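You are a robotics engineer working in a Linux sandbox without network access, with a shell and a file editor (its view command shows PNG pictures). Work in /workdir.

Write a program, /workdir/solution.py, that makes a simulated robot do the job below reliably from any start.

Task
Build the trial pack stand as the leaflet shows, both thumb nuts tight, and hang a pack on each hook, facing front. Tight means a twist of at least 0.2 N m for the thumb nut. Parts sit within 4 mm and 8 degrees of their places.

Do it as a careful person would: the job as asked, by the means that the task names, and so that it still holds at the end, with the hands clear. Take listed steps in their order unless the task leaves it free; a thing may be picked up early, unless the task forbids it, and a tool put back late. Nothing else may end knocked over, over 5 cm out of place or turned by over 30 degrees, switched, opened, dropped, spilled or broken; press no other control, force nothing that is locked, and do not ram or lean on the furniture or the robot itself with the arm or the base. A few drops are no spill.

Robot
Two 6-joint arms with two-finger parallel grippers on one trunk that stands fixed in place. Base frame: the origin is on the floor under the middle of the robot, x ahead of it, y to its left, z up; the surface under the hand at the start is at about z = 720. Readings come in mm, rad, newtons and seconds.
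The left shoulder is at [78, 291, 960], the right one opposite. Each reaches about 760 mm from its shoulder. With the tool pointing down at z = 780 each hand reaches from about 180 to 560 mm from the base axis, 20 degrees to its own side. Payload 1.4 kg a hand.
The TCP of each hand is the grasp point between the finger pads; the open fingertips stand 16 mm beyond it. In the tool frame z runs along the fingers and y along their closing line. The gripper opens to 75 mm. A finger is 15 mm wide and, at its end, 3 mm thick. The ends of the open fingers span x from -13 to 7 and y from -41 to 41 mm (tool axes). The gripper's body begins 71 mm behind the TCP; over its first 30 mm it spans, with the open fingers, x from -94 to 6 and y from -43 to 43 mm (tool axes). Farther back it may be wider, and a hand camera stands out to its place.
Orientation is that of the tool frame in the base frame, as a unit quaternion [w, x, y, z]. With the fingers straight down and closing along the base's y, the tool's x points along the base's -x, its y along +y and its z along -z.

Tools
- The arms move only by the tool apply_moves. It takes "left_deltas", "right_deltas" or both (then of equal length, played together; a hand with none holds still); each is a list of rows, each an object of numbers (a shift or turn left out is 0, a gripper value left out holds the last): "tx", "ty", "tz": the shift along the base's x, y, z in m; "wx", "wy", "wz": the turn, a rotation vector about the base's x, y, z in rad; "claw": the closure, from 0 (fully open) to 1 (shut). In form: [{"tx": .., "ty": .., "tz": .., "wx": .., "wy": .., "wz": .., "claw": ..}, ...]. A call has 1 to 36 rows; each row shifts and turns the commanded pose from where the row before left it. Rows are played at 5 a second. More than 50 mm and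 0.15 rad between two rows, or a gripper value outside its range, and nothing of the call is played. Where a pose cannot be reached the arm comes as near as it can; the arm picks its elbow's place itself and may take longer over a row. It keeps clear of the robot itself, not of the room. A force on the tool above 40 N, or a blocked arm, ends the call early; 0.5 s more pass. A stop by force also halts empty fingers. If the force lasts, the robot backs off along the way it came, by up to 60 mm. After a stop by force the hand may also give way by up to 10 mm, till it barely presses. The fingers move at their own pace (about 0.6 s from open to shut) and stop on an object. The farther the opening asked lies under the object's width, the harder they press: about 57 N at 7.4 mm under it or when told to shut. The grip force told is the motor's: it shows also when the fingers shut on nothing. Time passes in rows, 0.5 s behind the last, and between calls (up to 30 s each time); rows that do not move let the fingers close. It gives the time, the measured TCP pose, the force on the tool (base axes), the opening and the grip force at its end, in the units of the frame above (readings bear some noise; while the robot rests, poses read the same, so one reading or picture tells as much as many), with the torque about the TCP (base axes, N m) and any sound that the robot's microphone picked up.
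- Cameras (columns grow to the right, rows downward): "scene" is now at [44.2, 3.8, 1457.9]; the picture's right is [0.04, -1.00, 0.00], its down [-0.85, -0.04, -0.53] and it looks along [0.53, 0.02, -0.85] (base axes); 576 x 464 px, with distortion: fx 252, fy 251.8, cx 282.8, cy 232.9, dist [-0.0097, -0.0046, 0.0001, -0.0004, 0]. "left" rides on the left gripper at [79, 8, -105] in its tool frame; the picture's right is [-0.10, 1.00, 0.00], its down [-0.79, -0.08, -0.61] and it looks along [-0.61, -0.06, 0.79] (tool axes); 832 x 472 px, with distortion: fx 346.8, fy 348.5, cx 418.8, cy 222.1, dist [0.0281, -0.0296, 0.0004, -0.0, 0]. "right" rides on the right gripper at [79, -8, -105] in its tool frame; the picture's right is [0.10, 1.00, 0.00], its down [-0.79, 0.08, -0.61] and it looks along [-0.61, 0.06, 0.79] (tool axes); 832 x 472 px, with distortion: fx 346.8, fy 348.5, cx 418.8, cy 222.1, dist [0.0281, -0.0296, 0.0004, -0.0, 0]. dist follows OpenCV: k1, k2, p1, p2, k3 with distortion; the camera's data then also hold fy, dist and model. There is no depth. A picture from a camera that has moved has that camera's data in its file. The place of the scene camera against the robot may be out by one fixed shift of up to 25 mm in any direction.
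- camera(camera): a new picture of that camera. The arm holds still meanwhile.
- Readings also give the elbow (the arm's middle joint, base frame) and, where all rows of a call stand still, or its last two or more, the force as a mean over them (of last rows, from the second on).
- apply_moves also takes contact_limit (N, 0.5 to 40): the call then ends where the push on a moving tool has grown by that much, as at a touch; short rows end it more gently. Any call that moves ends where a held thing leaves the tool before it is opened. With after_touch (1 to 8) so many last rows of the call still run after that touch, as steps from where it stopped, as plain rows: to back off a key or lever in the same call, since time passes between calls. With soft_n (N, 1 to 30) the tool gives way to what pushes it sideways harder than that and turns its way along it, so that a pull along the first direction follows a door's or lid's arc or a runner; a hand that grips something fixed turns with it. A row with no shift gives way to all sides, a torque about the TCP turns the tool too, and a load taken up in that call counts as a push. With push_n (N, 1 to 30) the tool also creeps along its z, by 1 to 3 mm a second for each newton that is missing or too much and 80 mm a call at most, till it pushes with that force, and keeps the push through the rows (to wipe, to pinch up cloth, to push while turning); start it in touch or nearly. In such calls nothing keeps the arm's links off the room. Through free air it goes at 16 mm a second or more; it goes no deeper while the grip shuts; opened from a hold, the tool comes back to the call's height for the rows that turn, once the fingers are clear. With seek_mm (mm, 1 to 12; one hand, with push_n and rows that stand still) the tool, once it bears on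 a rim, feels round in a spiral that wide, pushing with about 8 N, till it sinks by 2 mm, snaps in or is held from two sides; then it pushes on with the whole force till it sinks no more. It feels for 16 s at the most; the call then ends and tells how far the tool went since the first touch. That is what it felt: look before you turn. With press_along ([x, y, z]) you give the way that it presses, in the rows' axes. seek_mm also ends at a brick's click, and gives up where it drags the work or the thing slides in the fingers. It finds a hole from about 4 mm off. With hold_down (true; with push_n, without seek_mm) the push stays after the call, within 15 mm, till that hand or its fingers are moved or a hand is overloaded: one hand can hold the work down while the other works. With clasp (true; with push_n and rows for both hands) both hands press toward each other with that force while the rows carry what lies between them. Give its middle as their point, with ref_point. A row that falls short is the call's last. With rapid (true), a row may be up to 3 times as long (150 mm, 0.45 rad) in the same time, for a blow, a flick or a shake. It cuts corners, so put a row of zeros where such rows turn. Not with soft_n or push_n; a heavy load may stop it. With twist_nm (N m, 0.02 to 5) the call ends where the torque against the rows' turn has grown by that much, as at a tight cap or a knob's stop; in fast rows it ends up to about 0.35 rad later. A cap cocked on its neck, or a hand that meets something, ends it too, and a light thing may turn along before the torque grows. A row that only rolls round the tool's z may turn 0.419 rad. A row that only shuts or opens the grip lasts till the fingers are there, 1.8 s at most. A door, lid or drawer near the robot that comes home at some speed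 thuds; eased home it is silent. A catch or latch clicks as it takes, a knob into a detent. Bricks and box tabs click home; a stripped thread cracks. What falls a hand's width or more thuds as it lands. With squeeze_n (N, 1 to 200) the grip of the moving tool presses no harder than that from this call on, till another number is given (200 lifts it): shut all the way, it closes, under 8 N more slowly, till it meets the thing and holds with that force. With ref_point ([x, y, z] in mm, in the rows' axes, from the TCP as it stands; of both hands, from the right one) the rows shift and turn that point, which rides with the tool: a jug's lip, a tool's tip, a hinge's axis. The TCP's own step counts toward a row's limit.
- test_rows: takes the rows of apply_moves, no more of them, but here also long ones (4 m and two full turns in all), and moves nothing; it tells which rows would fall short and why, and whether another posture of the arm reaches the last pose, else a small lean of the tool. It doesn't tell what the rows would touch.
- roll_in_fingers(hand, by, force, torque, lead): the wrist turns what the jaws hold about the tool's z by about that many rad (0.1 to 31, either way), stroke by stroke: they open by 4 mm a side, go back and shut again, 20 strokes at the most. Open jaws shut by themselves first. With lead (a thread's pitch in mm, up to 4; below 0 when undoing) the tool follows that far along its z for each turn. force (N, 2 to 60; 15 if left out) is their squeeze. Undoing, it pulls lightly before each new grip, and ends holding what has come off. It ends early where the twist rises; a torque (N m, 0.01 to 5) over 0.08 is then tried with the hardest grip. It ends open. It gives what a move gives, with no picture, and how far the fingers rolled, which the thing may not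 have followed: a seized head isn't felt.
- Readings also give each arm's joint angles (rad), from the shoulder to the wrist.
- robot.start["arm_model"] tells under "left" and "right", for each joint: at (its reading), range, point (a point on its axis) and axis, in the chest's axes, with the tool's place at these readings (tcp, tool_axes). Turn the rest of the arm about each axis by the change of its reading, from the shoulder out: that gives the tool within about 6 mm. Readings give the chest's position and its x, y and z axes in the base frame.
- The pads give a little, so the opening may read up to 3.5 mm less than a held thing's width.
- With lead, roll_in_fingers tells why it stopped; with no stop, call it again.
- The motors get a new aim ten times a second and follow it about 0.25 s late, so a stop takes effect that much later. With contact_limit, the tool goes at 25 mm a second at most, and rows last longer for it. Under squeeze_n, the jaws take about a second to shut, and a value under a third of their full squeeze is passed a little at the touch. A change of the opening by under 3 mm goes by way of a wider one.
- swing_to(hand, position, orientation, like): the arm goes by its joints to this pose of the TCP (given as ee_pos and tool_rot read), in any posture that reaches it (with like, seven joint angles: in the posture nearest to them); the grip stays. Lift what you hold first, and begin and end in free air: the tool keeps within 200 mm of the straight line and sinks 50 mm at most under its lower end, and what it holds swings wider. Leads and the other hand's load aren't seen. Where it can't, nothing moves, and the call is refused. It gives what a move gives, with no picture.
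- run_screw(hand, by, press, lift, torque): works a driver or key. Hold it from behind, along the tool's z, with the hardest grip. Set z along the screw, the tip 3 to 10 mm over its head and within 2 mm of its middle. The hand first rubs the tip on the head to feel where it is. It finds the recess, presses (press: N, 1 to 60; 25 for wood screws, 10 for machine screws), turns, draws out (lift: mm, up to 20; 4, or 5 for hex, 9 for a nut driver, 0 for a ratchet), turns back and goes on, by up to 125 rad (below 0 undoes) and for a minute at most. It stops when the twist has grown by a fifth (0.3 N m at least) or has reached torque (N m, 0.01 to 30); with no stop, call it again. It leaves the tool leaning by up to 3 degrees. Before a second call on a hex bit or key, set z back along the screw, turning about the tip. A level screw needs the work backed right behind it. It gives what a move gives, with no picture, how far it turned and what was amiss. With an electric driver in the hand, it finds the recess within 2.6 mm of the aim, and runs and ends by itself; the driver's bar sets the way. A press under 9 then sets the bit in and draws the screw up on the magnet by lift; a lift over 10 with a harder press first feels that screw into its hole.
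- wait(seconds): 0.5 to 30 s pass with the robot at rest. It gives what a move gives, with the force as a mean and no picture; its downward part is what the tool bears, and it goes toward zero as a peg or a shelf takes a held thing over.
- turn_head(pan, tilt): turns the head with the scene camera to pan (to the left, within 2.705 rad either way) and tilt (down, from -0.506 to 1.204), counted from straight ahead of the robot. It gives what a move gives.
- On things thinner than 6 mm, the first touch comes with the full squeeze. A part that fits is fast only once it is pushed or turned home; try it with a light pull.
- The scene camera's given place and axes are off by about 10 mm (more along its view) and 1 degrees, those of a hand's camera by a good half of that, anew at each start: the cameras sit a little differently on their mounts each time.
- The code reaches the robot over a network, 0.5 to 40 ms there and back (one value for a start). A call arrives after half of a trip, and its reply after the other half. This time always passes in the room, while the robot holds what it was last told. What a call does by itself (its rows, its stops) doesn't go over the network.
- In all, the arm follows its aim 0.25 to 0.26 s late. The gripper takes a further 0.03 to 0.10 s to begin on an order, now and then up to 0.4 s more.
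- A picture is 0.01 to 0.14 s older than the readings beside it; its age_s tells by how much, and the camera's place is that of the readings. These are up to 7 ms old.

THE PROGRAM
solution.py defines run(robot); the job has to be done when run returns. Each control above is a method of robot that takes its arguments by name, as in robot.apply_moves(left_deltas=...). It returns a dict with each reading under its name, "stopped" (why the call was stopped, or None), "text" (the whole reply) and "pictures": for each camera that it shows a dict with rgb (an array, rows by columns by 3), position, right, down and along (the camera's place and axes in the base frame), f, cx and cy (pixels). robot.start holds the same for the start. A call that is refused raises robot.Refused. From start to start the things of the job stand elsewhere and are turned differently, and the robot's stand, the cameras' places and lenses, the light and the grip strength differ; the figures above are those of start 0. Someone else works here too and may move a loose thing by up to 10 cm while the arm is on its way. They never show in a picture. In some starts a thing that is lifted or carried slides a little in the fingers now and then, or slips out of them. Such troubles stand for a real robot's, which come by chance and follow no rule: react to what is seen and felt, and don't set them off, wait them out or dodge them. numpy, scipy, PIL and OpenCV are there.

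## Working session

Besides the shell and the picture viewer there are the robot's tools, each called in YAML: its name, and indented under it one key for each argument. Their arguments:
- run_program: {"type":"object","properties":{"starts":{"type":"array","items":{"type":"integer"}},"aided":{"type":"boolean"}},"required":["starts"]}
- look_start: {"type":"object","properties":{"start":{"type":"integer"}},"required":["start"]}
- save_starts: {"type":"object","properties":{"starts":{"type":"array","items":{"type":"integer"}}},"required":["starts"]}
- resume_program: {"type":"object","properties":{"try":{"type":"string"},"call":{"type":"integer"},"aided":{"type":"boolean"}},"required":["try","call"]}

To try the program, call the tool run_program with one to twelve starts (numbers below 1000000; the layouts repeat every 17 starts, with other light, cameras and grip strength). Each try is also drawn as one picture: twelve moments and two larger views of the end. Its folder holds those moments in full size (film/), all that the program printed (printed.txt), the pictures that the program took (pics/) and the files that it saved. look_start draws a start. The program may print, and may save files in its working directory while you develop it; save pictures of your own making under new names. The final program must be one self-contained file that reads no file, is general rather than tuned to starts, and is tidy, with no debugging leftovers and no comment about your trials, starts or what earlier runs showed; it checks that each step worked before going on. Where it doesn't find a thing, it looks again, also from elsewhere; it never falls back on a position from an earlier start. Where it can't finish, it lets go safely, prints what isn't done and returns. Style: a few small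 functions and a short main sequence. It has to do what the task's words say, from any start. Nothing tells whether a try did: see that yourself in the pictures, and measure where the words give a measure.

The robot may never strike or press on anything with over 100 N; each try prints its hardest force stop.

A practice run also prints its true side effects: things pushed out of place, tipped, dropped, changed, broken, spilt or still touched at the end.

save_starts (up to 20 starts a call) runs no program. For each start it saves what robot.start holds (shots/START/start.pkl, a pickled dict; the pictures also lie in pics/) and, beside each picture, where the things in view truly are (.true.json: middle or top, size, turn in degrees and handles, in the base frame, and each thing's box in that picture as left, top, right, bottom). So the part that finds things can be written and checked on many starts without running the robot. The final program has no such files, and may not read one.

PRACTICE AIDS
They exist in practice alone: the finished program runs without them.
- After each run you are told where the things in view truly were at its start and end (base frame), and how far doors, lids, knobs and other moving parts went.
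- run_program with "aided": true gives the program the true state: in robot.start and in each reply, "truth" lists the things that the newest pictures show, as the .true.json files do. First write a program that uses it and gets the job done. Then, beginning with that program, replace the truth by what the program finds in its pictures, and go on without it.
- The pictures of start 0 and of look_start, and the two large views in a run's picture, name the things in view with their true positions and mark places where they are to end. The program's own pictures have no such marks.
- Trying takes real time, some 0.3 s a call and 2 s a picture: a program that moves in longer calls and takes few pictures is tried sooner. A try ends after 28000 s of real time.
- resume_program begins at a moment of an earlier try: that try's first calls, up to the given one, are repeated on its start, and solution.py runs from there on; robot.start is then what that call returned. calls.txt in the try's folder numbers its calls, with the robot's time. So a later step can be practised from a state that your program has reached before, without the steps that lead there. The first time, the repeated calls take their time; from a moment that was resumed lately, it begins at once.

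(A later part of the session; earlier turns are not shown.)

```bash
cd /workdir/dev; cat src/f_sight.py
```

```text
# ---------------------------------------------------------------- seeing the table

CELL = 5.0
GRID = np.stack(np.meshgrid(np.arange(150, 900, CELL), np.arange(-650, 650, CELL), [TABLE], indexing='ij'), -1)[:, :, 0]
SEEN, GOOD, BORNE_OUT = 0.48, 0.62, 0.025
TRAYS = {'base': PLATE, 'holder': 10.0}
SHIFTED, JOSTLED = spread(3, 3, 0.3, 0.2, 0.2, 3), spread(1.5, 1.5, 1.5, 2, 2, 2)


def opened(mask, cells):
    return cv2.morphologyEx(mask.astype(np.uint8), cv2.MORPH_OPEN, np.ones((cells, cells), np.uint8))


def depth_in(mask):
    """For each cell of a map how far it lies inside a mask."""
    return CELL * np.minimum(100, cv2.distanceTransform(mask.astype(np.uint8), cv2.DIST_L2, 5))


def around(point, radius):
    """A map that falls off from one at a point."""
    return np.exp(-((GRID[..., :2] - point[:2]) ** 2).sum(2) / radius ** 2)


def cells(points):
    return np.clip(((points[..., :2] - GRID[0, 0, :2]) / CELL).round().astype(np.int32), 0, np.array(GRID.shape[:2]) - 1)


def on_map(layer, points):
    return layer[tuple(np.moveaxis(cells(points), -1, 0))]


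class World(Belief):
    """The arms, the cameras and the parts as they are believed to be, and the room left between them."""

    def __init__(self):
        super().__init__()
        self.add('table', Frame(None, shift(0, 0, TABLE)), spread(0, 0, 1, 0, 0, 0))
        self.parts, self.openings, self.fallen, self.facing = [], {}, set(HOOKS), dict.fromkeys(PACKS, 0.0)
        self.room = self.floor = self.inland = np.full(GRID.shape[:2], 100.0)

    def place(self, name, parent, pose, cov, about=None):
        self.put(name, parent, pose, cov, about)
        self.parts = [part for part in KINDS if part in self.parts or part == name]

    def forget(self, name):
        self.parts = [part for part in self.parts if part != name]

    def askew(self, name):
        """Whether a part lies where it fell, and so maybe against a ground on which it hardly shows."""
        return name in self.fallen and self.frames[name].parent == 'table'

    def family(self, name):
        """A part and all that rides on it."""
        return [name] + [kin for part in self.parts if self.frames[part].parent == name for kin in self.family(part)]

    def hands_in(self, view):
        return [(gripper_shape(round(opening), view.camera != hand + ' camera'), self.pose(hand), 1.0)
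                for hand, opening in self.openings.items()]

    def keep(self, view, label):
        """Notes where the camera and the hands were for a picture, so that it can be used after they have moved."""
        self.put(label, None, self.pose(view.camera), spread(0.8, 0.8, 0.8, 0.25, 0.25, 0.25))
        view.hands, view.camera = self.hands_in(view), label
        return view

    def screens(self, view, skip):
        """What can stand between a camera and a part."""
        eye = self.pose(view.camera)
        things = [(KINDS[name].shape, self.pose(name), -0.2) for name in self.parts if name not in skip]
        things += view.hands or self.hands_in(view)
        return [(shape, inv(pose) @ eye, grown) for shape, pose, grown in things + [(DECK, EYE, -6.0)]]

    def model(self, name):
        return fingers_shape(round(self.openings[name], 1)) if name in SIDE else KINDS[name].shape

    def fitted(self, view, name, within=None):
        """The best fit of a part, or of a hand's fingers, and the noise that the picture's blur gives it."""
        shape, (expected, cov) = self.model(name), self.relative(name, view.camera)
        points = apply(expected, shape.points)
        middle = np.average(shape.points, 0, (view.inside(points) + 1e-6) / (points ** 2).sum(1)) * (name not in SIDE)
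        ray = middle - inv(expected)[:3, 3]
        blur = (0.7 if view.camera == 'scene' else 0.35) * norm(ray) / view.focal[0]
        noise = spread(*[blur] * 3, *[0.1 + blur / min(shape.radius, 80) / DEG] * 3)
        noise[:3, :3] += np.outer(ray, ray) / 300 ** 2
        noise = adjoint(shift(*middle)) @ noise @ adjoint(shift(*middle)).T
        screens = [] if name in SIDE else self.screens(view, [name])
        fit = best_fit(view, shape, expected, noise + (cov if within is None else within), screens)
        if fit and (fit.surprise > 30 or name != 'base' and self.painted(view, shape, fit.pose, screens) < 0.5):
            fit.score = 0.0
        if fit and name == 'base':
            fit.score = min(fit.score, 1.7 * fit.support[0])
        return fit, noise

    def observe(self, view, name, within=None):
        """Takes in a good fit. Gives its score, or None if the thing is not in view. If the fit is poor,
        it tries whether the part has shifted a little or the hand is not quite where it was thought to be."""
        fit, noise = self.fitted(view, name, within)
        if fit and fit.score < GOOD and within is None and name in self.parts:
            before = self.cov.copy()
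            self.loosen(name, SHIFTED if self.frames[name].parent == 'table' else JOSTLED)
            self.loosen(self.frames[view.camera].parent or view.camera, spread(2, 2, 2, 0.4, 0.4, 0.4))
            wider = self.fitted(view, name)[0]
            if wider and wider.score > max(SEEN + 0.05, fit.score + 0.12):
                fit = wider
            else:
                self.cov = before
        if fit and fit.score >= SEEN - 0.1 * self.askew(name):
            self.absorb(name, view.camera, fit, noise * (1 + (max(0, 0.72 - fit.score) / 0.07) ** 2))
        return fit and fit.score

    def observe_all(self, view, names):
        """Observes parts, the plainest first; if they do not agree with that one, it begins with another."""
        extent = {name: KINDS[name].shape.lengths[view.visible(KINDS[name].shape, self.relative(name, view.camera)[0],
                                                               self.screens(view, [name]))[0]].sum() for name in names}
        names = sorted((name for name in names if extent[name] > 25), key=lambda name: -extent[name])
        before, trials = (self.frames, self.cov), [(-1, {}, self.frames, self.cov)]
        for lead in names[:3]:
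            self.frames, self.cov = deepcopy(before)
            scores = {name: self.observe(view, name) for name in sorted(names, key=lambda name: name != lead)}
            trials.append((np.mean([0.6 if score is None else score for score in scores.values()]), scores, self.frames, self.cov))
            if trials[-1][0] > GOOD:
                break
        _, scores, self.frames, self.cov = max(trials, key=lambda trial: trial[0])
        return scores

    def suppose(self, name, pose):
        """Puts a part at a pose that a search gave, and tells how far that may be out."""
        self.place(name, 'table', pose, spread(80, 80, 0.35, 0.2, 0.2, 30))
        self.facing[name] = 0.0
        return spread(3, 3, 3, 1.5, 1.5, 5 if KINDS[name].shape.radius < 70 else 2.5)

    def adopt(self, view, name, pose):
        """Takes a part to lie about at a pose if the picture bears that out."""
        if (self.observe(view, name, self.suppose(name, pose)) or 0) < SEEN:
            self.forget(name)
        return name in self.parts

    @staticmethod
    def painted(view, shape, pose, screens):
        """The share of a shape's lit spots that have their colour if it is at this pose in the camera's frame."""
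        spots = view.visible(shape, pose, screens)[1]
        pixels = view.project(apply(pose, shape.spots[spots]))
        votes = view.lookup(view.colours(), pixels)[np.arange(len(spots)), shape.colours[spots]]
        lit = (shape.colours[spots] < COLOURS.index('dark')) & (view.lookup(view.image, pixels).max(1) > 32)
        return (votes[lit].sum() + 1) / (lit.sum() + 1)

    def silhouettes(self, view, screens, margin):
        mask = np.zeros(view.size[::-1], np.uint8)
        for shape, back, _ in screens:
            for solid in shape.hulls:
                points = apply(inv(back), solid)
                if (points[:, 2] > 20).sum() > 2:
                    outline = cv2.convexHull(view.project(points[points[:, 2] > 20]).round().astype(np.int32))
                    cv2.fillConvexPoly(mask, outline, 1)
        return cv2.dilate(mask, np.ones((2 * margin + 1,) * 2, np.uint8)) > 0

    def trays(self, name):
        """The flat parts on which a part may lie."""
        return [part for part in self.parts if part in TRAYS and name not in TRAYS]

    def explained(self, view, name):
        """Where a picture shows other things than a part; of the trays only the edges and the print count."""
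        mask = self.silhouettes(view, self.screens(view, self.family(name) + self.trays(name)), 1).astype(np.uint8)
        for part in self.trays(name):
            shape, pose = KINDS[part].shape, self.relative(part, view.camera)[0]
            edges, spots = view.visible(shape, pose, [])
            for points, reach in ((shape.points[edges], 3.3), (shape.spots[spots[shape.colours[spots] == COLOURS.index('red')]], 13)):
                for point in apply(pose, points):
                    cv2.circle(mask, view.project(point).round().astype(int), round(reach * view.focal[0] / point[2]), 1, -1)
        return mask > 0

    def in_range(self, view):
        """A map of the places that are near enough for a camera to make out a part."""
        return (norm(GRID - self.pose(view.camera)[:3, 3], axis=2) < 400) | (view.camera == 'scene')

    def in_sight(self, view, name):
        """A map of the places at which a picture would show a part."""
        points = apply(inv(self.pose(view.camera)), GRID)
        return self.in_range(view) & view.inside(points) & ~view.lookup(self.explained(view, name), view.project(points))

    def odds(self, name, last=None):
        """A map of how likely a part is to lie at each place, given where it was last."""
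        odds = (self.inland > -40) & (GRID[..., 0] > 170) & (GRID[..., 0] < 720) & (GRID[..., 1] > -450)
        if name in HOOKS + POSTS:
            odds &= (depth_in(1 - opened(self.floor == 0, 9)) > 20) | (GRID[..., 0] < 290)
        return odds * (1.0 if last is None else 0.1 + 0.9 * around(last, 150))

    def rests(self, name):
        """How a part may lie: upright at first, later also toppled; upside down or wedged only after a fall."""
        kind = KINDS[name]
        if name not in self.frames:
            return kind.rests[:1]
        return kind.rests + kind.wedged if name in self.fallen else [rest for rest in kind.rests if rest[2, 2] > -0.5]

    def candidates(self, view, name, odds):
        """Poses at which the picture seems to show a part, each with a score, best first."""
        kind, back, colours = KINDS[name], inv(self.pose(view.camera)), view.colours().copy()
        screens, places = self.explained(view, name), GRID[(odds > 0) & self.in_range(view)]
        hints = colours[..., COLOURS.index(kind.colour)] if kind.colour else np.abs(view.edges(1.5)) > 0.4
        hints = cv2.dilate((hints & ~screens).astype(np.uint8), np.ones((7, 7), np.uint8)) > 0
        for part in self.trays(name):
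            tray = KINDS[part].shape
            on_it = (np.abs(apply(inv(self.pose(part)), places)[:, :2]) < tray.high[:2]).all(1)
            places = places + np.outer(on_it, [0, 0, TRAYS[part]])
            if name in self.fallen:
                colours[..., COLOURS.index('pale')] |= self.silhouettes(view, [(tray, inv(back @ self.pose(part)), 0)], 4)
        found = []
        for rest in self.rests(name):
            middles = apply(back, places[:, None] + apply(rest, kind.shape.middle) * [[1], [1.8]])
            likely = places[(view.inside(middles) & view.lookup(hints, view.project(middles))).any(1)]
            tiles = (likely[:, :2] // 100) @ [1, 100]
            for tile in np.unique(tiles):
                found += search_tile(view, back, kind.shape, likely[tiles == tile], rest, screens, colours)
        found, best = [(score * on_map(odds, pose[:3, 3]) ** 0.15, pose) for score, pose in found], []
        for score, pose in sorted(found, key=lambda entry: -entry[0])[:400]:
            if all(norm(untwist(inv(other) @ pose) * [1, 1, 1, 40, 40, 40]) > 14 for _, other in best):
                best.append((score, pose))
        return best[:8]

    def weigh(self, name, pose, views, masks):
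        """Fits a part to several pictures, beginning at a pose. Gives, for each picture, by how many its edge points
        are found rather than missing, as a share of all. Where a mask shows other things, none counts as found."""
        shape, fallen = KINDS[name].shape, name in self.fallen
        tilt = min(12, 2 + 300 / shape.radius) if fallen else 0.3
        self.place(name, 'table', pose, spread(5, 5, 4 if fallen else 0.5, tilt, tilt, 6), shift(*apply(pose, shape.middle)))
        for view in views:
            fit, noise = self.fitted(view, name)
            if fit and fit.score > 0.3:
                self.absorb(name, view.camera, fit, noise)
        support = np.zeros(len(views))
        for index, (view, mask) in enumerate(zip(views, masks)):
            fit = self.fitted(view, name, spread(0.3, 0.3, 0.3, 0.2, 0.2, 0.2))[0]
            if fit and fit.score:
                votes = np.where(view.lookup(mask, fit.pixels), np.minimum(0, fit.matches - 0.35), fit.matches - 0.35)
                support[index] = votes @ fit.weights / len(shape.points)
        return support

    def resolve(self, name, views, odds):
        """Takes a part to lie as several pictures together bear out best. Tells whether they do."""
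        self.forget(name)
        masks, before, trials = [self.explained(view, name) for view in views], (self.frames, self.cov), []
        flips = KINDS[name].flips if name in self.fallen else [EYE]
        guesses = [(view, pose) for view in views for _, pose in self.candidates(view, name, odds)[:5]]

        def try_out(first, pose):
            self.frames, self.cov = deepcopy(before)
            order = np.roll(np.arange(len(views)), -views.index(first))
            support = self.weigh(name, pose, [views[index] for index in order], [masks[index] for index in order])
            trials.append((support.sum() - support.max() / 2, first, self.pose(name), self.frames, self.cov))
        for guess in guesses:
            try_out(*guess)
        for (_, first, pose, *_), flip in product(sorted(trials, key=lambda trial: -trial[0])[:3], flips):
            try_out(first, pose @ flip)
        support, _, _, self.frames, self.cov = max([(BORNE_OUT, None, None, *before), *trials], key=lambda trial: trial[0])
        self.last_trials = trials
        if support > BORNE_OUT:
            self.loosen(name, JOSTLED if name in self.fallen else SHIFTED)
            self.facing[name] = 0.0
        else:
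            self.forget(name)
        return name in self.parts

    def map_room(self, view):
        """Maps, from a scene picture, how far each place is from the table's edge and from things that are not parts."""
        pixels = view.project(apply(inv(self.pose(view.camera)), GRID))
        light = np.log(cv2.GaussianBlur(view.image.mean(2), (0, 0), 0.8) + 20)
        slope = np.hypot(*np.gradient(light))
        pale = view.colours()[..., COLOURS.index('pale')]
        plain = pale & (slope < max(0.022, 4 * np.median(slope[pale])))
        own = self.silhouettes(view, self.screens(view, [])[:len(self.parts)], 7)
        free = opened(view.lookup(plain | own, pixels), 5)
        labels = cv2.connectedComponents(free, connectivity=4)[1]
        free = (labels == np.bincount(labels[(norm(GRID[..., :2] - [380, 0], axis=2) < 300) & (free > 0)]).argmax()).astype(np.uint8)
        table = cv2.fillConvexPoly(np.zeros_like(free), cv2.convexHull(cv2.findNonZero(free)), 1)
        clutter = opened(1 - opened(depth_in(table) * (1 - free) < 25, 9), 8) * (GRID[..., 0] > 260)
        self.inland = depth_in(table) - depth_in(1 - table)
        self.floor = depth_in(free)
        self.room = depth_in(1 - clutter) - depth_in(clutter)
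```

```bash
cd /workdir/dev; cat src/h_look.py src/e_parts.py
```

```text
# ---------------------------------------------------------------- looking for things


def alike(rays, sights):
    """A cost for lines of sight that are much like some earlier ones."""
    return sum(4 * np.maximum(0, rays @ sight - 0.6) for sight in sights)


class Eyes(Arms):
    """Takes pictures from where they tell the most, and finds the parts in them."""

    def __init__(self, robot):
        super().__init__(robot)
        self.view = self.scene = None
        self.sure, self.seen, self.missed, self.lost = set(), set(), set(), set()

    def picture(self, camera):
        self.view = View(self.robot.camera(camera=camera)['pictures'][camera], camera + ' camera' * (camera in SIDE))
        return self.view

    def calibrate(self, hand):
        """Finds how a camera sits on its hand from the outline of the fingers."""
        view = self.picture(hand)
        self.add(view.camera, Frame(hand, inv(self.reading(hand)) @ view.told), spread(7, 7, 7, 0.6, 0.6, 0.6))
        for ahead in (330, 250, 420, 480, 290):
            for fit, noise in (self.fitted(view, hand) for _ in range(6)):
                if fit and fit.score > 0.78:
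                    return self.absorb(hand, view.camera, fit, noise)
            self.travel(hand, aimed_at((ahead, 250 * SIDE[hand], 980), 0, 10))
            view = self.picture(hand)
        raise Setback('the fingers cannot be made out')

    def look(self, hand, only=KINDS):
        """Takes in a picture from a hand and gives the parts that it shows where they were expected."""
        view = self.picture(hand)
        away = {name: norm(apply(self.relative(name, view.camera)[0], KINDS[name].shape.middle)) for name in self.parts}
        scores = self.observe_all(view, [name for name in away if name in only and away[name] < 400 + KINDS[name].shape.radius])
        self.seen = {name for name, score in scores.items() if (score or 0) >= SEEN - 0.1 * self.askew(name)}
        self.missed = {name for name, score in scores.items() if score is not None} - self.seen
        for name in self.seen:
            if scores[name] > GOOD - 0.04 and away[name] < 320 + KINDS[name].shape.radius:
                self.sure.add(name)
                self.read_label(view, name)
        return self.seen

    def read_label(self, view, name):
        """Notes how far a picture bears out, or belies, which way a pack faces. Its front has the name at mid height,
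        its back a bar code low down."""
        pose = self.relative(name, view.camera)[0]
        eye = inv(pose)[:3, 3]
        side = EYE if eye[1] < 0 else rz(180)
        points = apply(pose @ side, [(x, -10.1, z) for z in (17.5, 38.5) for x in range(-12, 13, 2)])
        if (name not in PACKS or abs(eye[1]) < 0.35 * norm(eye) or not view.inside(points).all()
                or any(shape.hides(back[:3, 3], apply(back, points), grown).any()
                       for shape, back, grown in self.screens(view, [name]))):
            return
        low, middle = view.lookup(view.image, view.project(points)).reshape(2, -1).mean(1) + 1
        vote = -np.sign(eye[1]) * np.clip(np.log(low / middle), -0.6, 0.6)
        self.facing[name] = np.clip(self.facing[name] + vote, -1, 1)

    def unread(self, name):
        return name in PACKS and abs(self.facing[name]) < 0.2

    def heed_label(self, name):
        """Turns a pack's model round if its label has shown it to face the other way."""
        if self.facing.get(name, 0) < 0:
            self.swap(name, rz(180))
            self.facing[name] *= -1

    def viewpoints(self, hand, point, dislike, backs=(90, 150, 220), avoid=()):
        """Free poses from which a hand's camera sees a point. dislike rates the lines of sight; avoid lists
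        poses that the other hand is going to take."""
        choices = np.array(list(product(range(-165, 180, 15), (-15, 0, 15, 30, 45, 60), backs)))
        tools = np.array([aimed_at(point, *choice) @ shift(0.42 * choice[2] - 35) for choice in choices])
        angles, eyes = self.joints(hand).reading_for(tools), (tools @ self.frames[hand + ' camera'].local)[:, :3, 3]
        costs = (dislike(unit(point - eyes)) + choices[:, 2] / 250 + 0.4 * self.strain(hand, tools) + 0.6 * angles[:, 4] ** 4
                 + norm((angles - self.joints(hand).angles) * JOINT_REACH, axis=1) / 1000 + self.whims(len(tools)))
        bodies, obstacles = self.bodies(hand, 75), self.obstacles(hand)
        later = [(gripper_shape(round(self.openings[OTHER[hand]]) + 20), pose) for pose in avoid]
        others = [self.angles_for(OTHER[hand], pose) for pose in avoid]
        for index in np.argsort(costs)[:np.isfinite(costs).sum()]:
            ray = np.array([eyes[index], point + 28 * unit(eyes[index] - point)])
            if (not any(shape.hides(apply(inv(pose), ray[0]), apply(inv(pose), ray[1:]))[0] for shape, pose in obstacles)
                    and self.room_at(hand, angles[index], bodies, obstacles + later, others) > 20):
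                yield tools[index]

    def peer(self, hand, point, dislike=lambda sights: 2 * abs(sights[:, 2] + 0.8), **options):
        """Looks at a point from the best viewpoint that can be got to. Gives what is seen, or None."""
        for tool in islice(self.viewpoints(hand, np.array(point, float), dislike, **options), 3):
            with suppress(Blocked):
                self.travel(hand, tool, 75)
                return self.look(hand)

    def free_hands(self, point):
        return [hand for hand in sorted(SIDE, key=lambda hand: -SIDE[hand] * point[1]) if not self.held(hand)]

    def come_close(self, name, sights):
        """Looks at a part from close by and unlike the earlier lines of sight, to which it adds. Gives what is seen, or None."""
        shape, pose = KINDS[name].shape, self.pose(name)
        point, face, steepest = apply(pose, shape.middle), pose[:3, 1] * (name in PACKS), -0.94 if name in PACKS else -1
        dislike = lambda rays: (2 * abs(rays[:, 2] + 0.75) - 3 * abs(rays @ face) + alike(rays, sights)
                                + np.where(rays[:, 2] < steepest, np.inf, 0))
        for hand in self.free_hands(point)[::-1 if len(sights) == 2 else 1]:
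            self.park(OTHER[hand])
            seen = self.peer(hand, point, dislike, backs=(150, 210) if shape.radius > 100 else (90, 150, 220))
            if seen is not None:
                sights.append(unit(point - self.pose(hand + ' camera')[:3, 3]))
                return seen

    def examine(self, name, sights=()):
        """Looks at a part closely, from several sides if need be. Tells whether it is there."""
        sights = list(sights)
        self.sure.discard(name)
        for attempt in range(3):
            seen = self.come_close(name, sights)
            if seen is None or name in self.sure and not self.unread(name) or name not in seen and attempt:
                break
        return name in self.sure

    def spot(self, view, name, odds=None):
        """Takes a part to be where a picture shows it best."""
        found = [(0, None)]
        self.forget(name)
        for score, pose in self.candidates(view, name, self.odds(name) if odds is None else odds):
            fit = self.fitted(view, name, self.suppose(name, pose))[0]
            found += [(fit.score * np.sqrt(score), pose)] if fit and fit.score >= SEEN else []
        self.forget(name)
        return len(found) > 1 and self.adopt(view, name, max(found, key=lambda entry: entry[0])[1])

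    def searches(self, name, odds, head_turn):
        """Pictures to search in: from the head, and from the hands wherever the odds are best and nobody has looked."""
        for turn_ in range(12):
            if turn_ == head_turn:
                self.park(*SIDE)
                views = [self.picture('scene')] * (0 if name in HOOKS else 2)
            else:
                point = GRID.reshape(-1, 3)[cv2.GaussianBlur(odds, (0, 0), 6).argmax()]
                odds = odds * (1 - 0.7 * around(point, 70))
                hand = self.free_hands(point)[0]
                self.park(OTHER[hand])
                views = [] if self.peer(hand, point, backs=(150, 200, 250)) is None else [self.view]
            for view in views:
                odds = odds * np.where(self.in_sight(view, name), 0.25, 1)
                yield view

    def confirm(self, name, odds):
        """Looks from three sides at where a part seems to be, and fits it to all the pictures at once."""
        sights, views = [], []
        for count in range(3):
            if self.come_close(name, sights) is not None:
                views.append(self.keep(self.view, f'view {count}'))
        if not views or not self.resolve(name, views, odds):
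            return False
        for view in views:
            self.read_label(view, name)
        self.sure.add(name)
        return True

    def locate(self, name):
        """Finds a part that is not where it was thought to be, or has not been seen yet."""
        known, shape = name in self.parts, KINDS[name].shape
        odds = self.odds(name, self.pose(name)[:3, 3] if known else None)
        self.forget(name)
        self.sure.discard(name)
        for view in self.searches(name, odds, head_turn=int(known)):
            if self.resolve(name, [view], odds) if name in self.fallen else self.spot(view, name, odds):
                there = around(apply(self.pose(name), shape.middle), 25 + shape.radius / 2)
                if self.examine(name) if name in TRAYS else self.confirm(name, 1.0 * (there > 0.1)):
                    return self.lost.discard(name)
                odds = odds * (1 - 0.999 * (there > 0.7))
                self.forget(name)
        raise Setback(f'the {name} cannot be found')

    def find(self, name):
        """Makes sure that a part has been seen from close by."""
        if name in self.lost or name not in self.parts or name not in self.sure and not self.examine(name):
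            self.locate(name)
        if self.unread(name):
            self.examine(name)
        self.heed_label(name)

    def survey(self):
        """Finds the parts from the head, then checks them, and with them the arms, from the hands."""
        for hand in SIDE:
            self.calibrate(hand)
        self.park(*SIDE)
        self.read(self.robot.turn_head(pan=0.0, tilt=1.05))
        self.scene = self.picture('scene')
        self.put('scene', None, self.scene.told, spread(14, 14, 16, 1, 1, 1))
        self.spot(self.scene, 'base')
        if self.spot(self.scene, 'holder'):
            self.fill_holder()
        self.map_room(self.scene)
        for name in ['bar'] + NUTS + PACKS:
            self.spot(self.scene, name)
        for hand, yaw in product(SIDE, (20, 60)):
            self.park(OTHER[hand])
            sight = apply(rz(-yaw * SIDE[hand]), (0.65, 0, -0.75))
            self.peer(hand, self.pose('base')[:3, 3] if 'base' in self.parts else (450, 0, TABLE),
                      lambda rays: -8 * rays @ sight, backs=(150, 210))
        self.map_room(self.scene)

    def take_stock(self):
        """Has every part seen from close by, and gives each hand the nut on its own side."""
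        self.find('holder')
        if POSTS[0] not in self.frames:
            self.fill_holder()
        for name in ['base'] + POSTS + HOOKS + ['bar'] + NUTS + PACKS:
            self.find(name)
        self.map_room(self.scene)
        if self.pose(NUTS[0])[1, 3] < self.pose(NUTS[1])[1, 3]:
            for table in (self.frames, self.slots):
                table[NUTS[0]], table[NUTS[1]] = table[NUTS[1]], table[NUTS[0]]

    def fill_holder(self):
        for name, seat in IN_HOLDER.items():
            self.place(name, 'holder', self.pose('holder') @ seat, spread(1.5, 0.7, 0.4, 1, 1, 2))


# ---------------------------------------------------------------- the parts

class Grip:
    """The tool's pose on a part: the point gripped, the frame whose y the jaws close along, the tool's pitch
    in that frame and how far the tool is drawn back so that only the fingertips hold."""

    def __init__(self, point, frame, width, pitch, back=0.0, cost=0.0, fits=True, spare=20):
        self.pose = shift(*point) @ frame @ ry(-pitch) @ DOWN @ shift(0, 0, -back)
        self.centre = shift(0, 0, back)
        self.width, self.opening, self.pitch, self.fits = width, min(75, round(width) + spare), pitch, fits
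        self.cost, self.least = cost + back / 12, width - min(4.5, 0.7 * width)


class Kind:
    """A kind of part: its model, the colour it is looked for by, how it can lie (upright first) and be gripped.
    twins: turns that leave it the same. leans: how it may lean when let go and still settle as it should.
    wedged: how it can stick in a gap. height: that of a body which looks much the same upside down."""

    def __init__(self, shape, colour, rests, grips=(), twins=(EYE,), leans=(), wedged=(), height=None, squeeze=200):
        self.shape, self.colour, self.grips, self.twins, self.squeeze = shape, colour, list(grips), twins, squeeze
        self.rests, self.wedged = ([self.grounded(pose) for pose in poses] for poses in (rests, wedged))
        self.leans, self.flips = [EYE, *leans], [EYE, shift(0, 0, height) @ rx(180)] if height else [EYE]

    def grounded(self, pose):
        """A turned pose with the part's middle over the origin and its lowest corner at height zero."""
        return shift(*-apply(pose, self.shape.middle)[:2], -apply(pose, self.shape.corners)[:, 2].min()) @ pose

    def leaning(self, place, lean):
        return shift(*apply(place, self.shape.middle)[:2], TABLE) @ self.grounded(place @ lean)


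def post_grips():
    for yaw, pitch, back in product((0, 90, 180, 270), range(-60, 61, 10), (0, 13)):
        yield Grip((0, 0, 106), rz(yaw), 14, pitch, back, abs(pitch - 10) / 30)
    for yaw, pitch, side, height in product((0, 90, 180, 270), (50, 70, 90, 110, 130), (-1, 1), (20, 50, 80, 110)):
        yield Grip((0, 0, height), rz(yaw), 14, pitch * side, 14, 2, False, 14)


def bar_grips():
    for yaw, along, pitch in product((0, 180), (-80, -37, 0, 37, 80), range(-30, 41, 10)):
        eye_in_view = along == -80 and 10 <= pitch <= 30
        yield Grip(apply(rz(yaw), (along, 0, 13)), rz(yaw), 6, pitch, 7, abs(pitch) / 60 + abs(along) / 60, eye_in_view)
    for yaw, along, pitch in product((0, 180), (-103, -37, 0, 37, 103), (-30, 0, 30)):
        yield Grip((along, 0, 8), rz(yaw) @ rx(180), 6, pitch, 9, 2, False, 14)
        for roll in (-90, 90):
            yield Grip((along, 0, 10), rz(yaw) @ rx(roll), 20, pitch, 14, 2, False, 9)


def nut_grips():
    for yaw, pitch in product(range(0, 360, 15), range(-40, 41, 10)):
        yield Grip((0, 0, 10), rz(yaw), 27, pitch, 9 + abs(pitch) / 12, abs(pitch) / 20, pitch == 0)
    for yaw, pitch, side in product(range(0, 360, 30), (52, 70, 90, 110, 128, 145, 170), (-1, 1)):
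        yield Grip((0, 0, 8), rz(yaw), 27, pitch * side, 12, 3, False, 14)


def hook_grips():
    for yaw, pitch in product((0, 180), range(-30, 41, 10)):
        yield Grip((0, 0, -3), rz(yaw), 12.6, pitch, 11 + abs(pitch) / 10, abs(pitch) / 30)
    for yaw, pitch, side in product((0, 180), (52, 60, 75, 90, 105), (-1, 1)):
        yield Grip(apply(rz(yaw), (-4 * side, 0, -2)), rz(yaw), 12.6, pitch * side, 12, 1.5, False)
    for yaw, pitch, side in product((90, 270), (7, 20, 35, 50, 58, 70, 90, 110, 138, 155, 170), (-1, 1)):
        yield Grip((0, -3, -7), rz(yaw), 20, pitch * side, 15, 2.5, False, 12)
    for yaw, pitch in product((90, 270), range(-30, 31, 10)):
        yield Grip((0, -20, ROD_Z), rz(yaw), 4.4, pitch, 13.5, 5, False, 14)


def pack_grips():
    for yaw, pitch, back in product((90, 270), range(-60, 61, 10), (0, 13)):
        yield Grip((0, 0, 47), rz(yaw), 48, pitch, back, abs(pitch - 30) / 40, yaw == 90 and pitch >= 20)
    for yaw, pitch, side in product((90, 270), (75, 90, 105), (-1, 1)):
        yield Grip((0, 0, 35), rz(yaw), 48, pitch * side, 13, 2, False)
    for yaw, pitch in product((0, 180), range(-105, 106, 15)):
        yield Grip((0, 0, 52), rz(yaw), 20, pitch, 8, 3, False)


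def base_grips():
    for x, yaw, pitch in product((-SOCKET_X, SOCKET_X), (0, 90, 180, 270), range(-30, 41, 10)):
        yield Grip((x, SOCKET_Y, 25), rz(yaw), 21.2, pitch, 5, abs(pitch) / 40)


BASE = Kind(base_shape(), 'dark', [EYE], base_grips())
HOLDER = Kind(holder_shape(), 'orange', [EYE])
POST = Kind(post_shape(), None, [EYE, rx(90)], post_grips(), [rz(yaw) for yaw in (0, 90, 180, 270)],
            wedged=[rx(77)], height=SHOULDER)
BAR = Kind(bar_shape(), 'dark', [rx(roll) for roll in (0, 90, -90, 153, -153, 180)], bar_grips(), [EYE, rz(180)],
           leans=[rx(32), rx(-32)], height=BAR_HEIGHT)
NUT = Kind(nut_shape(), 'red', [EYE, rx(90), rx(180)], nut_grips(), [rz(yaw) for yaw in range(0, 360, 15)],
           leans=[rx(18), rx(-18)], wedged=[rx(30), rx(60)], height=NUT_HEIGHT)
HOOK = Kind(hook_shape(), 'thin', [rx(7), ry(90) @ rz(4), ry(-90) @ rz(-4), ry(180) @ rx(-9), rx(-90)], hook_grips(),
            leans=[rx(16), rx(-16), ry(22), ry(-22)])
POSTS, NUTS, HOOKS = ['left post', 'right post'], ['first nut', 'second nut'], ['first hook', 'second hook', 'third hook']
PACKS = ['orange pack', 'green pack', 'blue pack']
KINDS = {'base': BASE, 'holder': HOLDER, 'bar': BAR, **dict.fromkeys(NUTS, NUT),
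         **{name: Kind(pack_shape(name.split()[0]), name.split()[0], [EYE, rx(90), rx(-90), ry(90), ry(-90)], pack_grips(), squeeze=20) for name in PACKS},
         **dict.fromkeys(POSTS, POST), **dict.fromkeys(HOOKS, HOOK)}
IN_HOLDER = {**{name: shift(x, 60, 10) for name, x in zip(POSTS, (-40, 40))},
             **{name: shift(x, -5, 45) @ rx(1) for name, x in zip(HOOKS, (-52, 0, 52))}}
DECK, ELBOW_ROOM = deck_shape(), elbow_room_shape()
```

```bash
cd /workdir/dev; ls /workdir/runs | tail -15; ls /workdir/runs/051_start35 | head -30; grep -n "spot" /workdir/runs/051_start35/log.txt | head; cat tail.py; cat lib.py
```

```text
049_start25
049_start27
049_start29
050_start24
050_start30
050_start31
050_start32
050_start33
050_start44
051_start35
051_start36
051_start37
051_start42
051_start46
051_start50
calls.txt
ck_0000.pkl
ck_0022.pkl
ck_0036.pkl
ck_0124.pkl
ck_0146.pkl
ck_0166.pkl
ck_0171.pkl
ck_0174.pkl
ck_0177.pkl
ck_0180.pkl
ck_0191.pkl
film
film.png
log.txt
ov_0011.jpg
ov_0014.jpg
ov_0019.jpg
ov_0022.jpg
ov_0025.jpg
ov_0028.jpg
ov_0033.jpg
ov_0036.jpg
ov_0039.jpg
ov_0042.jpg
ov_0051.jpg
ov_0054.jpg
ov_0060.jpg
ov_0063.jpg
ov_0067.jpg
9:9s #8 spot  base
11:22s #8 spot  holder
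13:25s #8 spot  bar
15:39s #8 spot  first nut
17:39s #8 spot  second nut
19:39s #8 spot  orange pack
21:42s #8 spot  green pack
23:43s #8 spot  blue pack
259:242s #160 spot  left post 
265:255s #163 spot  left post 
# ======== development tail
import pickle as _pk, time as _tm, os as _os, sys as _sys, traceback as _tb
exec(open('/workdir/dev/dbg.py').read())
np.set_printoptions(precision=1,suppress=True,linewidth=220)
_LOG=open('log.txt','w',buffering=1);_T0=_tm.time()
def log(*a): print(*a,file=_LOG)
class Proxy:
    def __init__(s,r): s.r=r;s.n=0;s.start=r.start;s.Refused=r.Refused;s.truth={};s.last=r.start
    def __getattr__(s,k):
        f=getattr(s.r,k)
        def g(**kw):
            o=f(**kw);s.n+=1
            if k=='test_rows':
                if 'would meet' in o['text']: log('   TEST',o['text'][:200])
                return o
            if k=='camera':
                if 'truth' in o: s.truth=o['truth']
                s.pic=o['pictures'][kw['camera']];return o
            s.last=o;h='left' if 'left_deltas' in kw or kw.get('hand')=='left' else 'right'
            rows=kw.get(h+'_deltas',[]);d=[sum(r.get(a,0) for r in rows)*(1000 if a[0]=='t' else 57.3) for a in('tx','ty','tz','wx','wy','wz')]
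            log(f"    #{s.n} {k[:5]} {h[0]} n{len(rows)} {np.array(d)}",{a:b for a,b in kw.items() if 'deltas' not in a and a!='hand'} or '',o.get(h+'_ee_pos'),'F',o.get(h+'_ft_force'),'w',o.get(h+'_width'),'Tz',o.get(h+'_wrist_torque',[0,0,0])[2],o.get(h+'_grasp_force'),o.get('stopped') or '',*[f'{a}={b}' for a,b in o.items() if 'sound' in a or 'heard' in a])
            return o
        return g
def _wrap(cls,name,show=None):
    f=getattr(cls,name)
    def g(self,*a,**k):
        log(f'{_tm.time()-_T0:.0f}s #{self.robot.n} {name}',*[x if isinstance(x,str) else f'grip(p{x.pitch} w{x.width} b{x.centre[2,3]:.0f})' if isinstance(x,Grip) else x[:3,3] if getattr(x,'shape',0)==(4,4) else '' for x in a])
        try: r=f(self,*a,**k)
        except Setback as e:
            if not getattr(e,'told',0): log('  !!',name,e);e.told=1
            raise
        if show: log('   ->',show(r))
        return r
    setattr(cls,name,g)
for _c,_ns in ((Arms,'travel'),(Eyes,'examine locate survey take_stock'),(Planner,'plan base_way'),(Fitter,'present watch engage release start_nut'),(Job,'fit recover set_base clear_stand inspect'),(Hands,'grasp check_load set_down fetch put_aside make_room drag_base let_go')):
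    for _n in _ns.split(): _wrap(_c,_n)
_gl=Fitter.glance
def _glance(self,hand,*a,**k): _gl(self,hand,*a,**k);_mate(self,'GLANCE')
Fitter.glance=_glance
def _mate(self,tag):
    m=getattr(self,'_m',None)
    if m: log('  ',tag,self.apart(m),untwist(self.offset(m.name))[3:]/DEG,'sd %.2f'%self.doubt(m)[1],*([terr(self,m.name,m.target)] if tag!=' step' and self.robot.truth else []))
_st=Fitter.steer;_wa=Fitter.watch;_pe=Eyes.peer
def _steer(self,hand,mate,*a,**k): self._m=mate;_st(self,hand,mate,*a,**k);_mate(self,' step')
def _watch(self,hand,mate,*a,**k): self._m=mate;_wa(self,hand,mate,*a,**k)
def _peer(self,hand,point,*a,**k):
    r=_pe(self,hand,point,*a,**k)
    if r is not None:
        d=point-self.pose(hand+' camera')[:3,3];log('   ray az %.0f el %.0f d %.0f'%(np.arctan2(d[1],d[0])/DEG,np.arcsin(d[2]/norm(d))/DEG,norm(d)))
        if self.held(OTHER[hand]): _mate(self,'WATCH')
    return r
Fitter.steer=_steer;Fitter.watch=_watch;Eyes.peer=_peer
_rs=World.resolve
def _resolve(self,name,views,odds):
    r=_rs(self,name,views,odds);T=sorted(self.last_trials,key=lambda t:-t[0]);self.last_trials=None
    log('   RESOLVE',name,len(views),r,*(['%.3f'%T[0][0],apply(T[0][2],KINDS[name].shape.middle),T[0][2][:3,2]*10] if T else []))
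    if r and len(views)>1: cmp(self,name)
    return r
World.resolve=_resolve
_wrap(Fitter,'sink',lambda r:round(r,1));_wrap(Eyes,'spot',str);_wrap(Arms,'glide',lambda r:round(r,2))
_oa=World.observe_all;_SUP={};_ft=World.fitted
def _fitted(self,view,name,*a):
    r=_ft(self,view,name,*a)
    if r[0]: _SUP[name]=r[0].support
    return r
World.fitted=_fitted
def _raw(job,n,view,names):
    pic=dict(job.robot.pic);pic['rgb']=cv2.imencode('.jpg',pic['rgb'],[1,96])[1]
    _pk.dump(dict(pic=pic,camera=view.camera,names=names,cov=job.cov,slots=job.slots,parts=job.parts,openings=job.openings,truth=job.robot.truth,frames={k:(type(f).__name__,f.__dict__) for k,f in job.frames.items()}),open(f'raw_{n:04d}.pkl','wb'))
def _observe_all(self,view,names):
    n=self.robot.n;_raw(self,n,view,names);_SUP.clear();sc=_oa(self,view,names)
    log(f'   #{n} {view.camera}',' '.join(f"{k.split()[0][:3]}{k.split()[-1][0]}:{'-' if v is None else int(v*100)}" for k,v in sc.items()),*([f"sup{_SUP['base'][0]*100:.0f}"] if 'base' in _SUP else []))
    cv2.imwrite(f'ov_{n:04d}.jpg',overlay(self,view,list(sc),scores=sc)[...,::-1],[1,88])
    return sc
World.observe_all=_observe_all
def checkpoint(job,tag):
    d=dict(job.__dict__);p=d.pop('robot');d['reply']={k:v for k,v in d['reply'].items() if k!='pictures'};d['view']=d['_m']=d['watched']=d['scene']=None
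    fr={k:(type(f).__name__,f.__dict__) for k,f in d.pop('frames').items()};gr={h:g.__dict__ for h,g in d.pop('grips').items()}
    _pk.dump((p.n,d,fr,gr),open(f'ck_{p.n:04d}.pkl','wb'));log(f'==== checkpoint {tag} call {p.n}')
def restore(job,f):
    n,d,fr,gr=_pk.load(open(f,'rb'));job.__dict__.update(d);job.robot.n=n;job.frames={}
    for k,(t,dd) in fr.items(): o=object.__new__(globals()[t]);o.__dict__.update(dd);job.frames[k]=o
    for h,dd in gr.items(): o=object.__new__(Grip);o.__dict__.update(dd);job.grips[h]=o
    job.read(job.robot.start);job.setbacks=0
    job.__dict__.setdefault('lost',set())
    if 'facing' not in d: job.facing={p:float(p in d['faced']) for p in PACKS}
    job.base_places=[];job.__dict__.setdefault('fallen',set(HOOKS))
    if 'inland' not in d: job.inland=depth_in(job.table)-40
_fi=Job.fit;_rc=Job.recover
def _fit(self,name): checkpoint(self,name);_fi(self,name);cmp(self,name);rel(self,name)
def _recover(self): checkpoint(self,'setback');_rc(self)
Job.fit=_fit;Job.recover=_recover
def rel(job,name): log('REL',name,untwist(job.offset(name))*[1,1,1,57.3,57.3,57.3],'sd',np.sqrt(np.diag(job.relative(name,SEATS[name][0])[1]))*[1,1,1,57.3,57.3,57.3])
def state(job):
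    for n in job.parts: T=job.pose(n);log(f'  {n:12s} on {job.frames[n].parent:10s}',apply(T,KINDS[n].shape.middle),round(yaw_of(T),1),'tilt',round(np.degrees(np.arccos(min(1,T[2,2]))),1),n in job.sure)
_run=run
def whole(job,*steps):
    with suppress(Setback):
        for step in steps: checkpoint(job,step);job.persist(getattr(job,step))
        for name in SEATS:
            if not job.done(name): job.persist(job.fit,name)
        job.persist(job.inspect)
        for name in PACKS:
            if not job.done(name): job.persist(job.fit,name)
        log('FACING',job.facing)
    job.finish()
def run(robot):
    job=Job(Proxy(robot))
    try: exec(open('/workdir/dev/script.py').read(),{**globals(),'job':job,'robot':job.robot})
    except Exception as e: log(_tb.format_exc());print('FAILED',repr(e));checkpoint(job,'failed')
    state(job);print('calls',job.robot.n,'time',round(_tm.time()-_T0))
def cmp(job,*names):
    TN={'stand base':['base'],'parts holder':['holder'],'crossbar':['bar'],'thumb nut':NUTS,'stand post':POSTS,'display hook':HOOKS,'vitamin d pack':PACKS[:1],'probiotic pack':PACKS[1:2],'melatonin pack':PACKS[2:]}
    for n in names:
        T=job.pose(n);m=apply(T,KINDS[n].shape.middle)
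        c=[t for t in job.robot.truth if n in TN.get(t['name'],[])]
        if c:
            t=min(c,key=lambda t:norm(m-t['centre']));log('   TRUE',n,t['centre'],t.get('yaw'),t.get('tilt'),'err',m-t['centre'],round(yaw_of(T),1))

_TN={'stand base':['base'],'parts holder':['holder'],'crossbar':['bar'],'thumb nut':NUTS,'stand post':POSTS,'display hook':HOOKS,'vitamin d pack':PACKS[:1],'probiotic pack':PACKS[1:2],'melatonin pack':PACKS[2:]}
def terr(job,a,b):
    e=[]
    for n in (a,b):
        m=apply(job.pose(n),KINDS[n].shape.middle);c=[t for t in job.robot.truth if n in _TN.get(t['name'],[])]
        if not c: return ''
        e.append(min((m-t['centre'] for t in c),key=norm))
    return 'ERR '+str((e[0]-e[1])@job.pose('base')[:3,:3])
import glob as _g,os as _o
_d=_o.path.dirname(_o.path.abspath(__file__))
for _f in sorted(_g.glob(_d+'/src/*.py')): exec(compile(open(_f).read(),_f,'exec'))
exec(open(_d+'/dbg.py').read())
def offline(f):
    import pickle
    n,d,fr,gr=pickle.load(open(f,'rb'));job=object.__new__(Job);job.__dict__.update(d);job.frames={};job.grips={};job.setbacks=0
    for k,(t,dd) in fr.items(): o=object.__new__(globals()[t]);o.__dict__.update(dd);job.frames[k]=o
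    for h,dd in gr.items(): o=object.__new__(Grip);o.__dict__.update(dd);job.grips[h]=o
    job.base_places=[];job.__dict__.setdefault('fallen',set(HOOKS))
    job.__dict__.setdefault('lost',set());job.__dict__.setdefault('facing',dict.fromkeys(PACKS,1.0))
    if 'inland' not in d: job.inland=depth_in(job.table)-40
    return job
def raw(run,n):
    d=pickle.load(open(glob.glob(f'/workdir/runs/{run}*')[0]+f'/raw_{n:04d}.pkl','rb'));job=object.__new__(Job);job.frames={}
    for k,(t,dd) in d.pop('frames').items(): o=object.__new__(globals()[t]);o.__dict__.update(dd);job.frames[k]=o
    job.fallen=set(HOOKS);job.facing=dict.fromkeys(PACKS,1.0);job.__dict__.update(d);d['pic']['rgb']=cv2.imdecode(d['pic']['rgb'],1);job.view=View(d['pic'],d['camera']);return job
def scat(panels,f='/tmp/a.png',S=420):
    ims=[]
    for x,y,c,t in panels:
        im=np.full((S,S,3),255,np.uint8);x,y,c=map(np.asarray,(x,y,c));n=lambda v:(v-v.min())/(np.ptp(v)+1e-9)
        col=cv2.applyColorMap((n(c)*255).astype(np.uint8)[:,None],cv2.COLORMAP_JET)[:,0]
        for k in range(6):
            u=int(40+k/5*(S-60));cv2.line(im,(u,20),(u,S-40),(220,)*3);cv2.line(im,(40,S-u),(S-20,S-u),(220,)*3)
            cv2.putText(im,f'{x.min()+k/5*np.ptp(x):.0f}',(u-12,S-22),0,.4,0);cv2.putText(im,f'{y.min()+k/5*np.ptp(y):.0f}',(2,S-u+4),0,.4,0)
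        for a,b,k in zip(n(x),n(y),col): cv2.circle(im,(int(40+a*(S-60)),int(S-40-b*(S-60))),2,k.tolist(),-1)
        cv2.putText(im,f'{t} c:{c.min():.0f}..{c.max():.0f}',(40,14),0,.45,0);ims.append(im)
    cv2.imwrite(f,np.hstack(ims))
```

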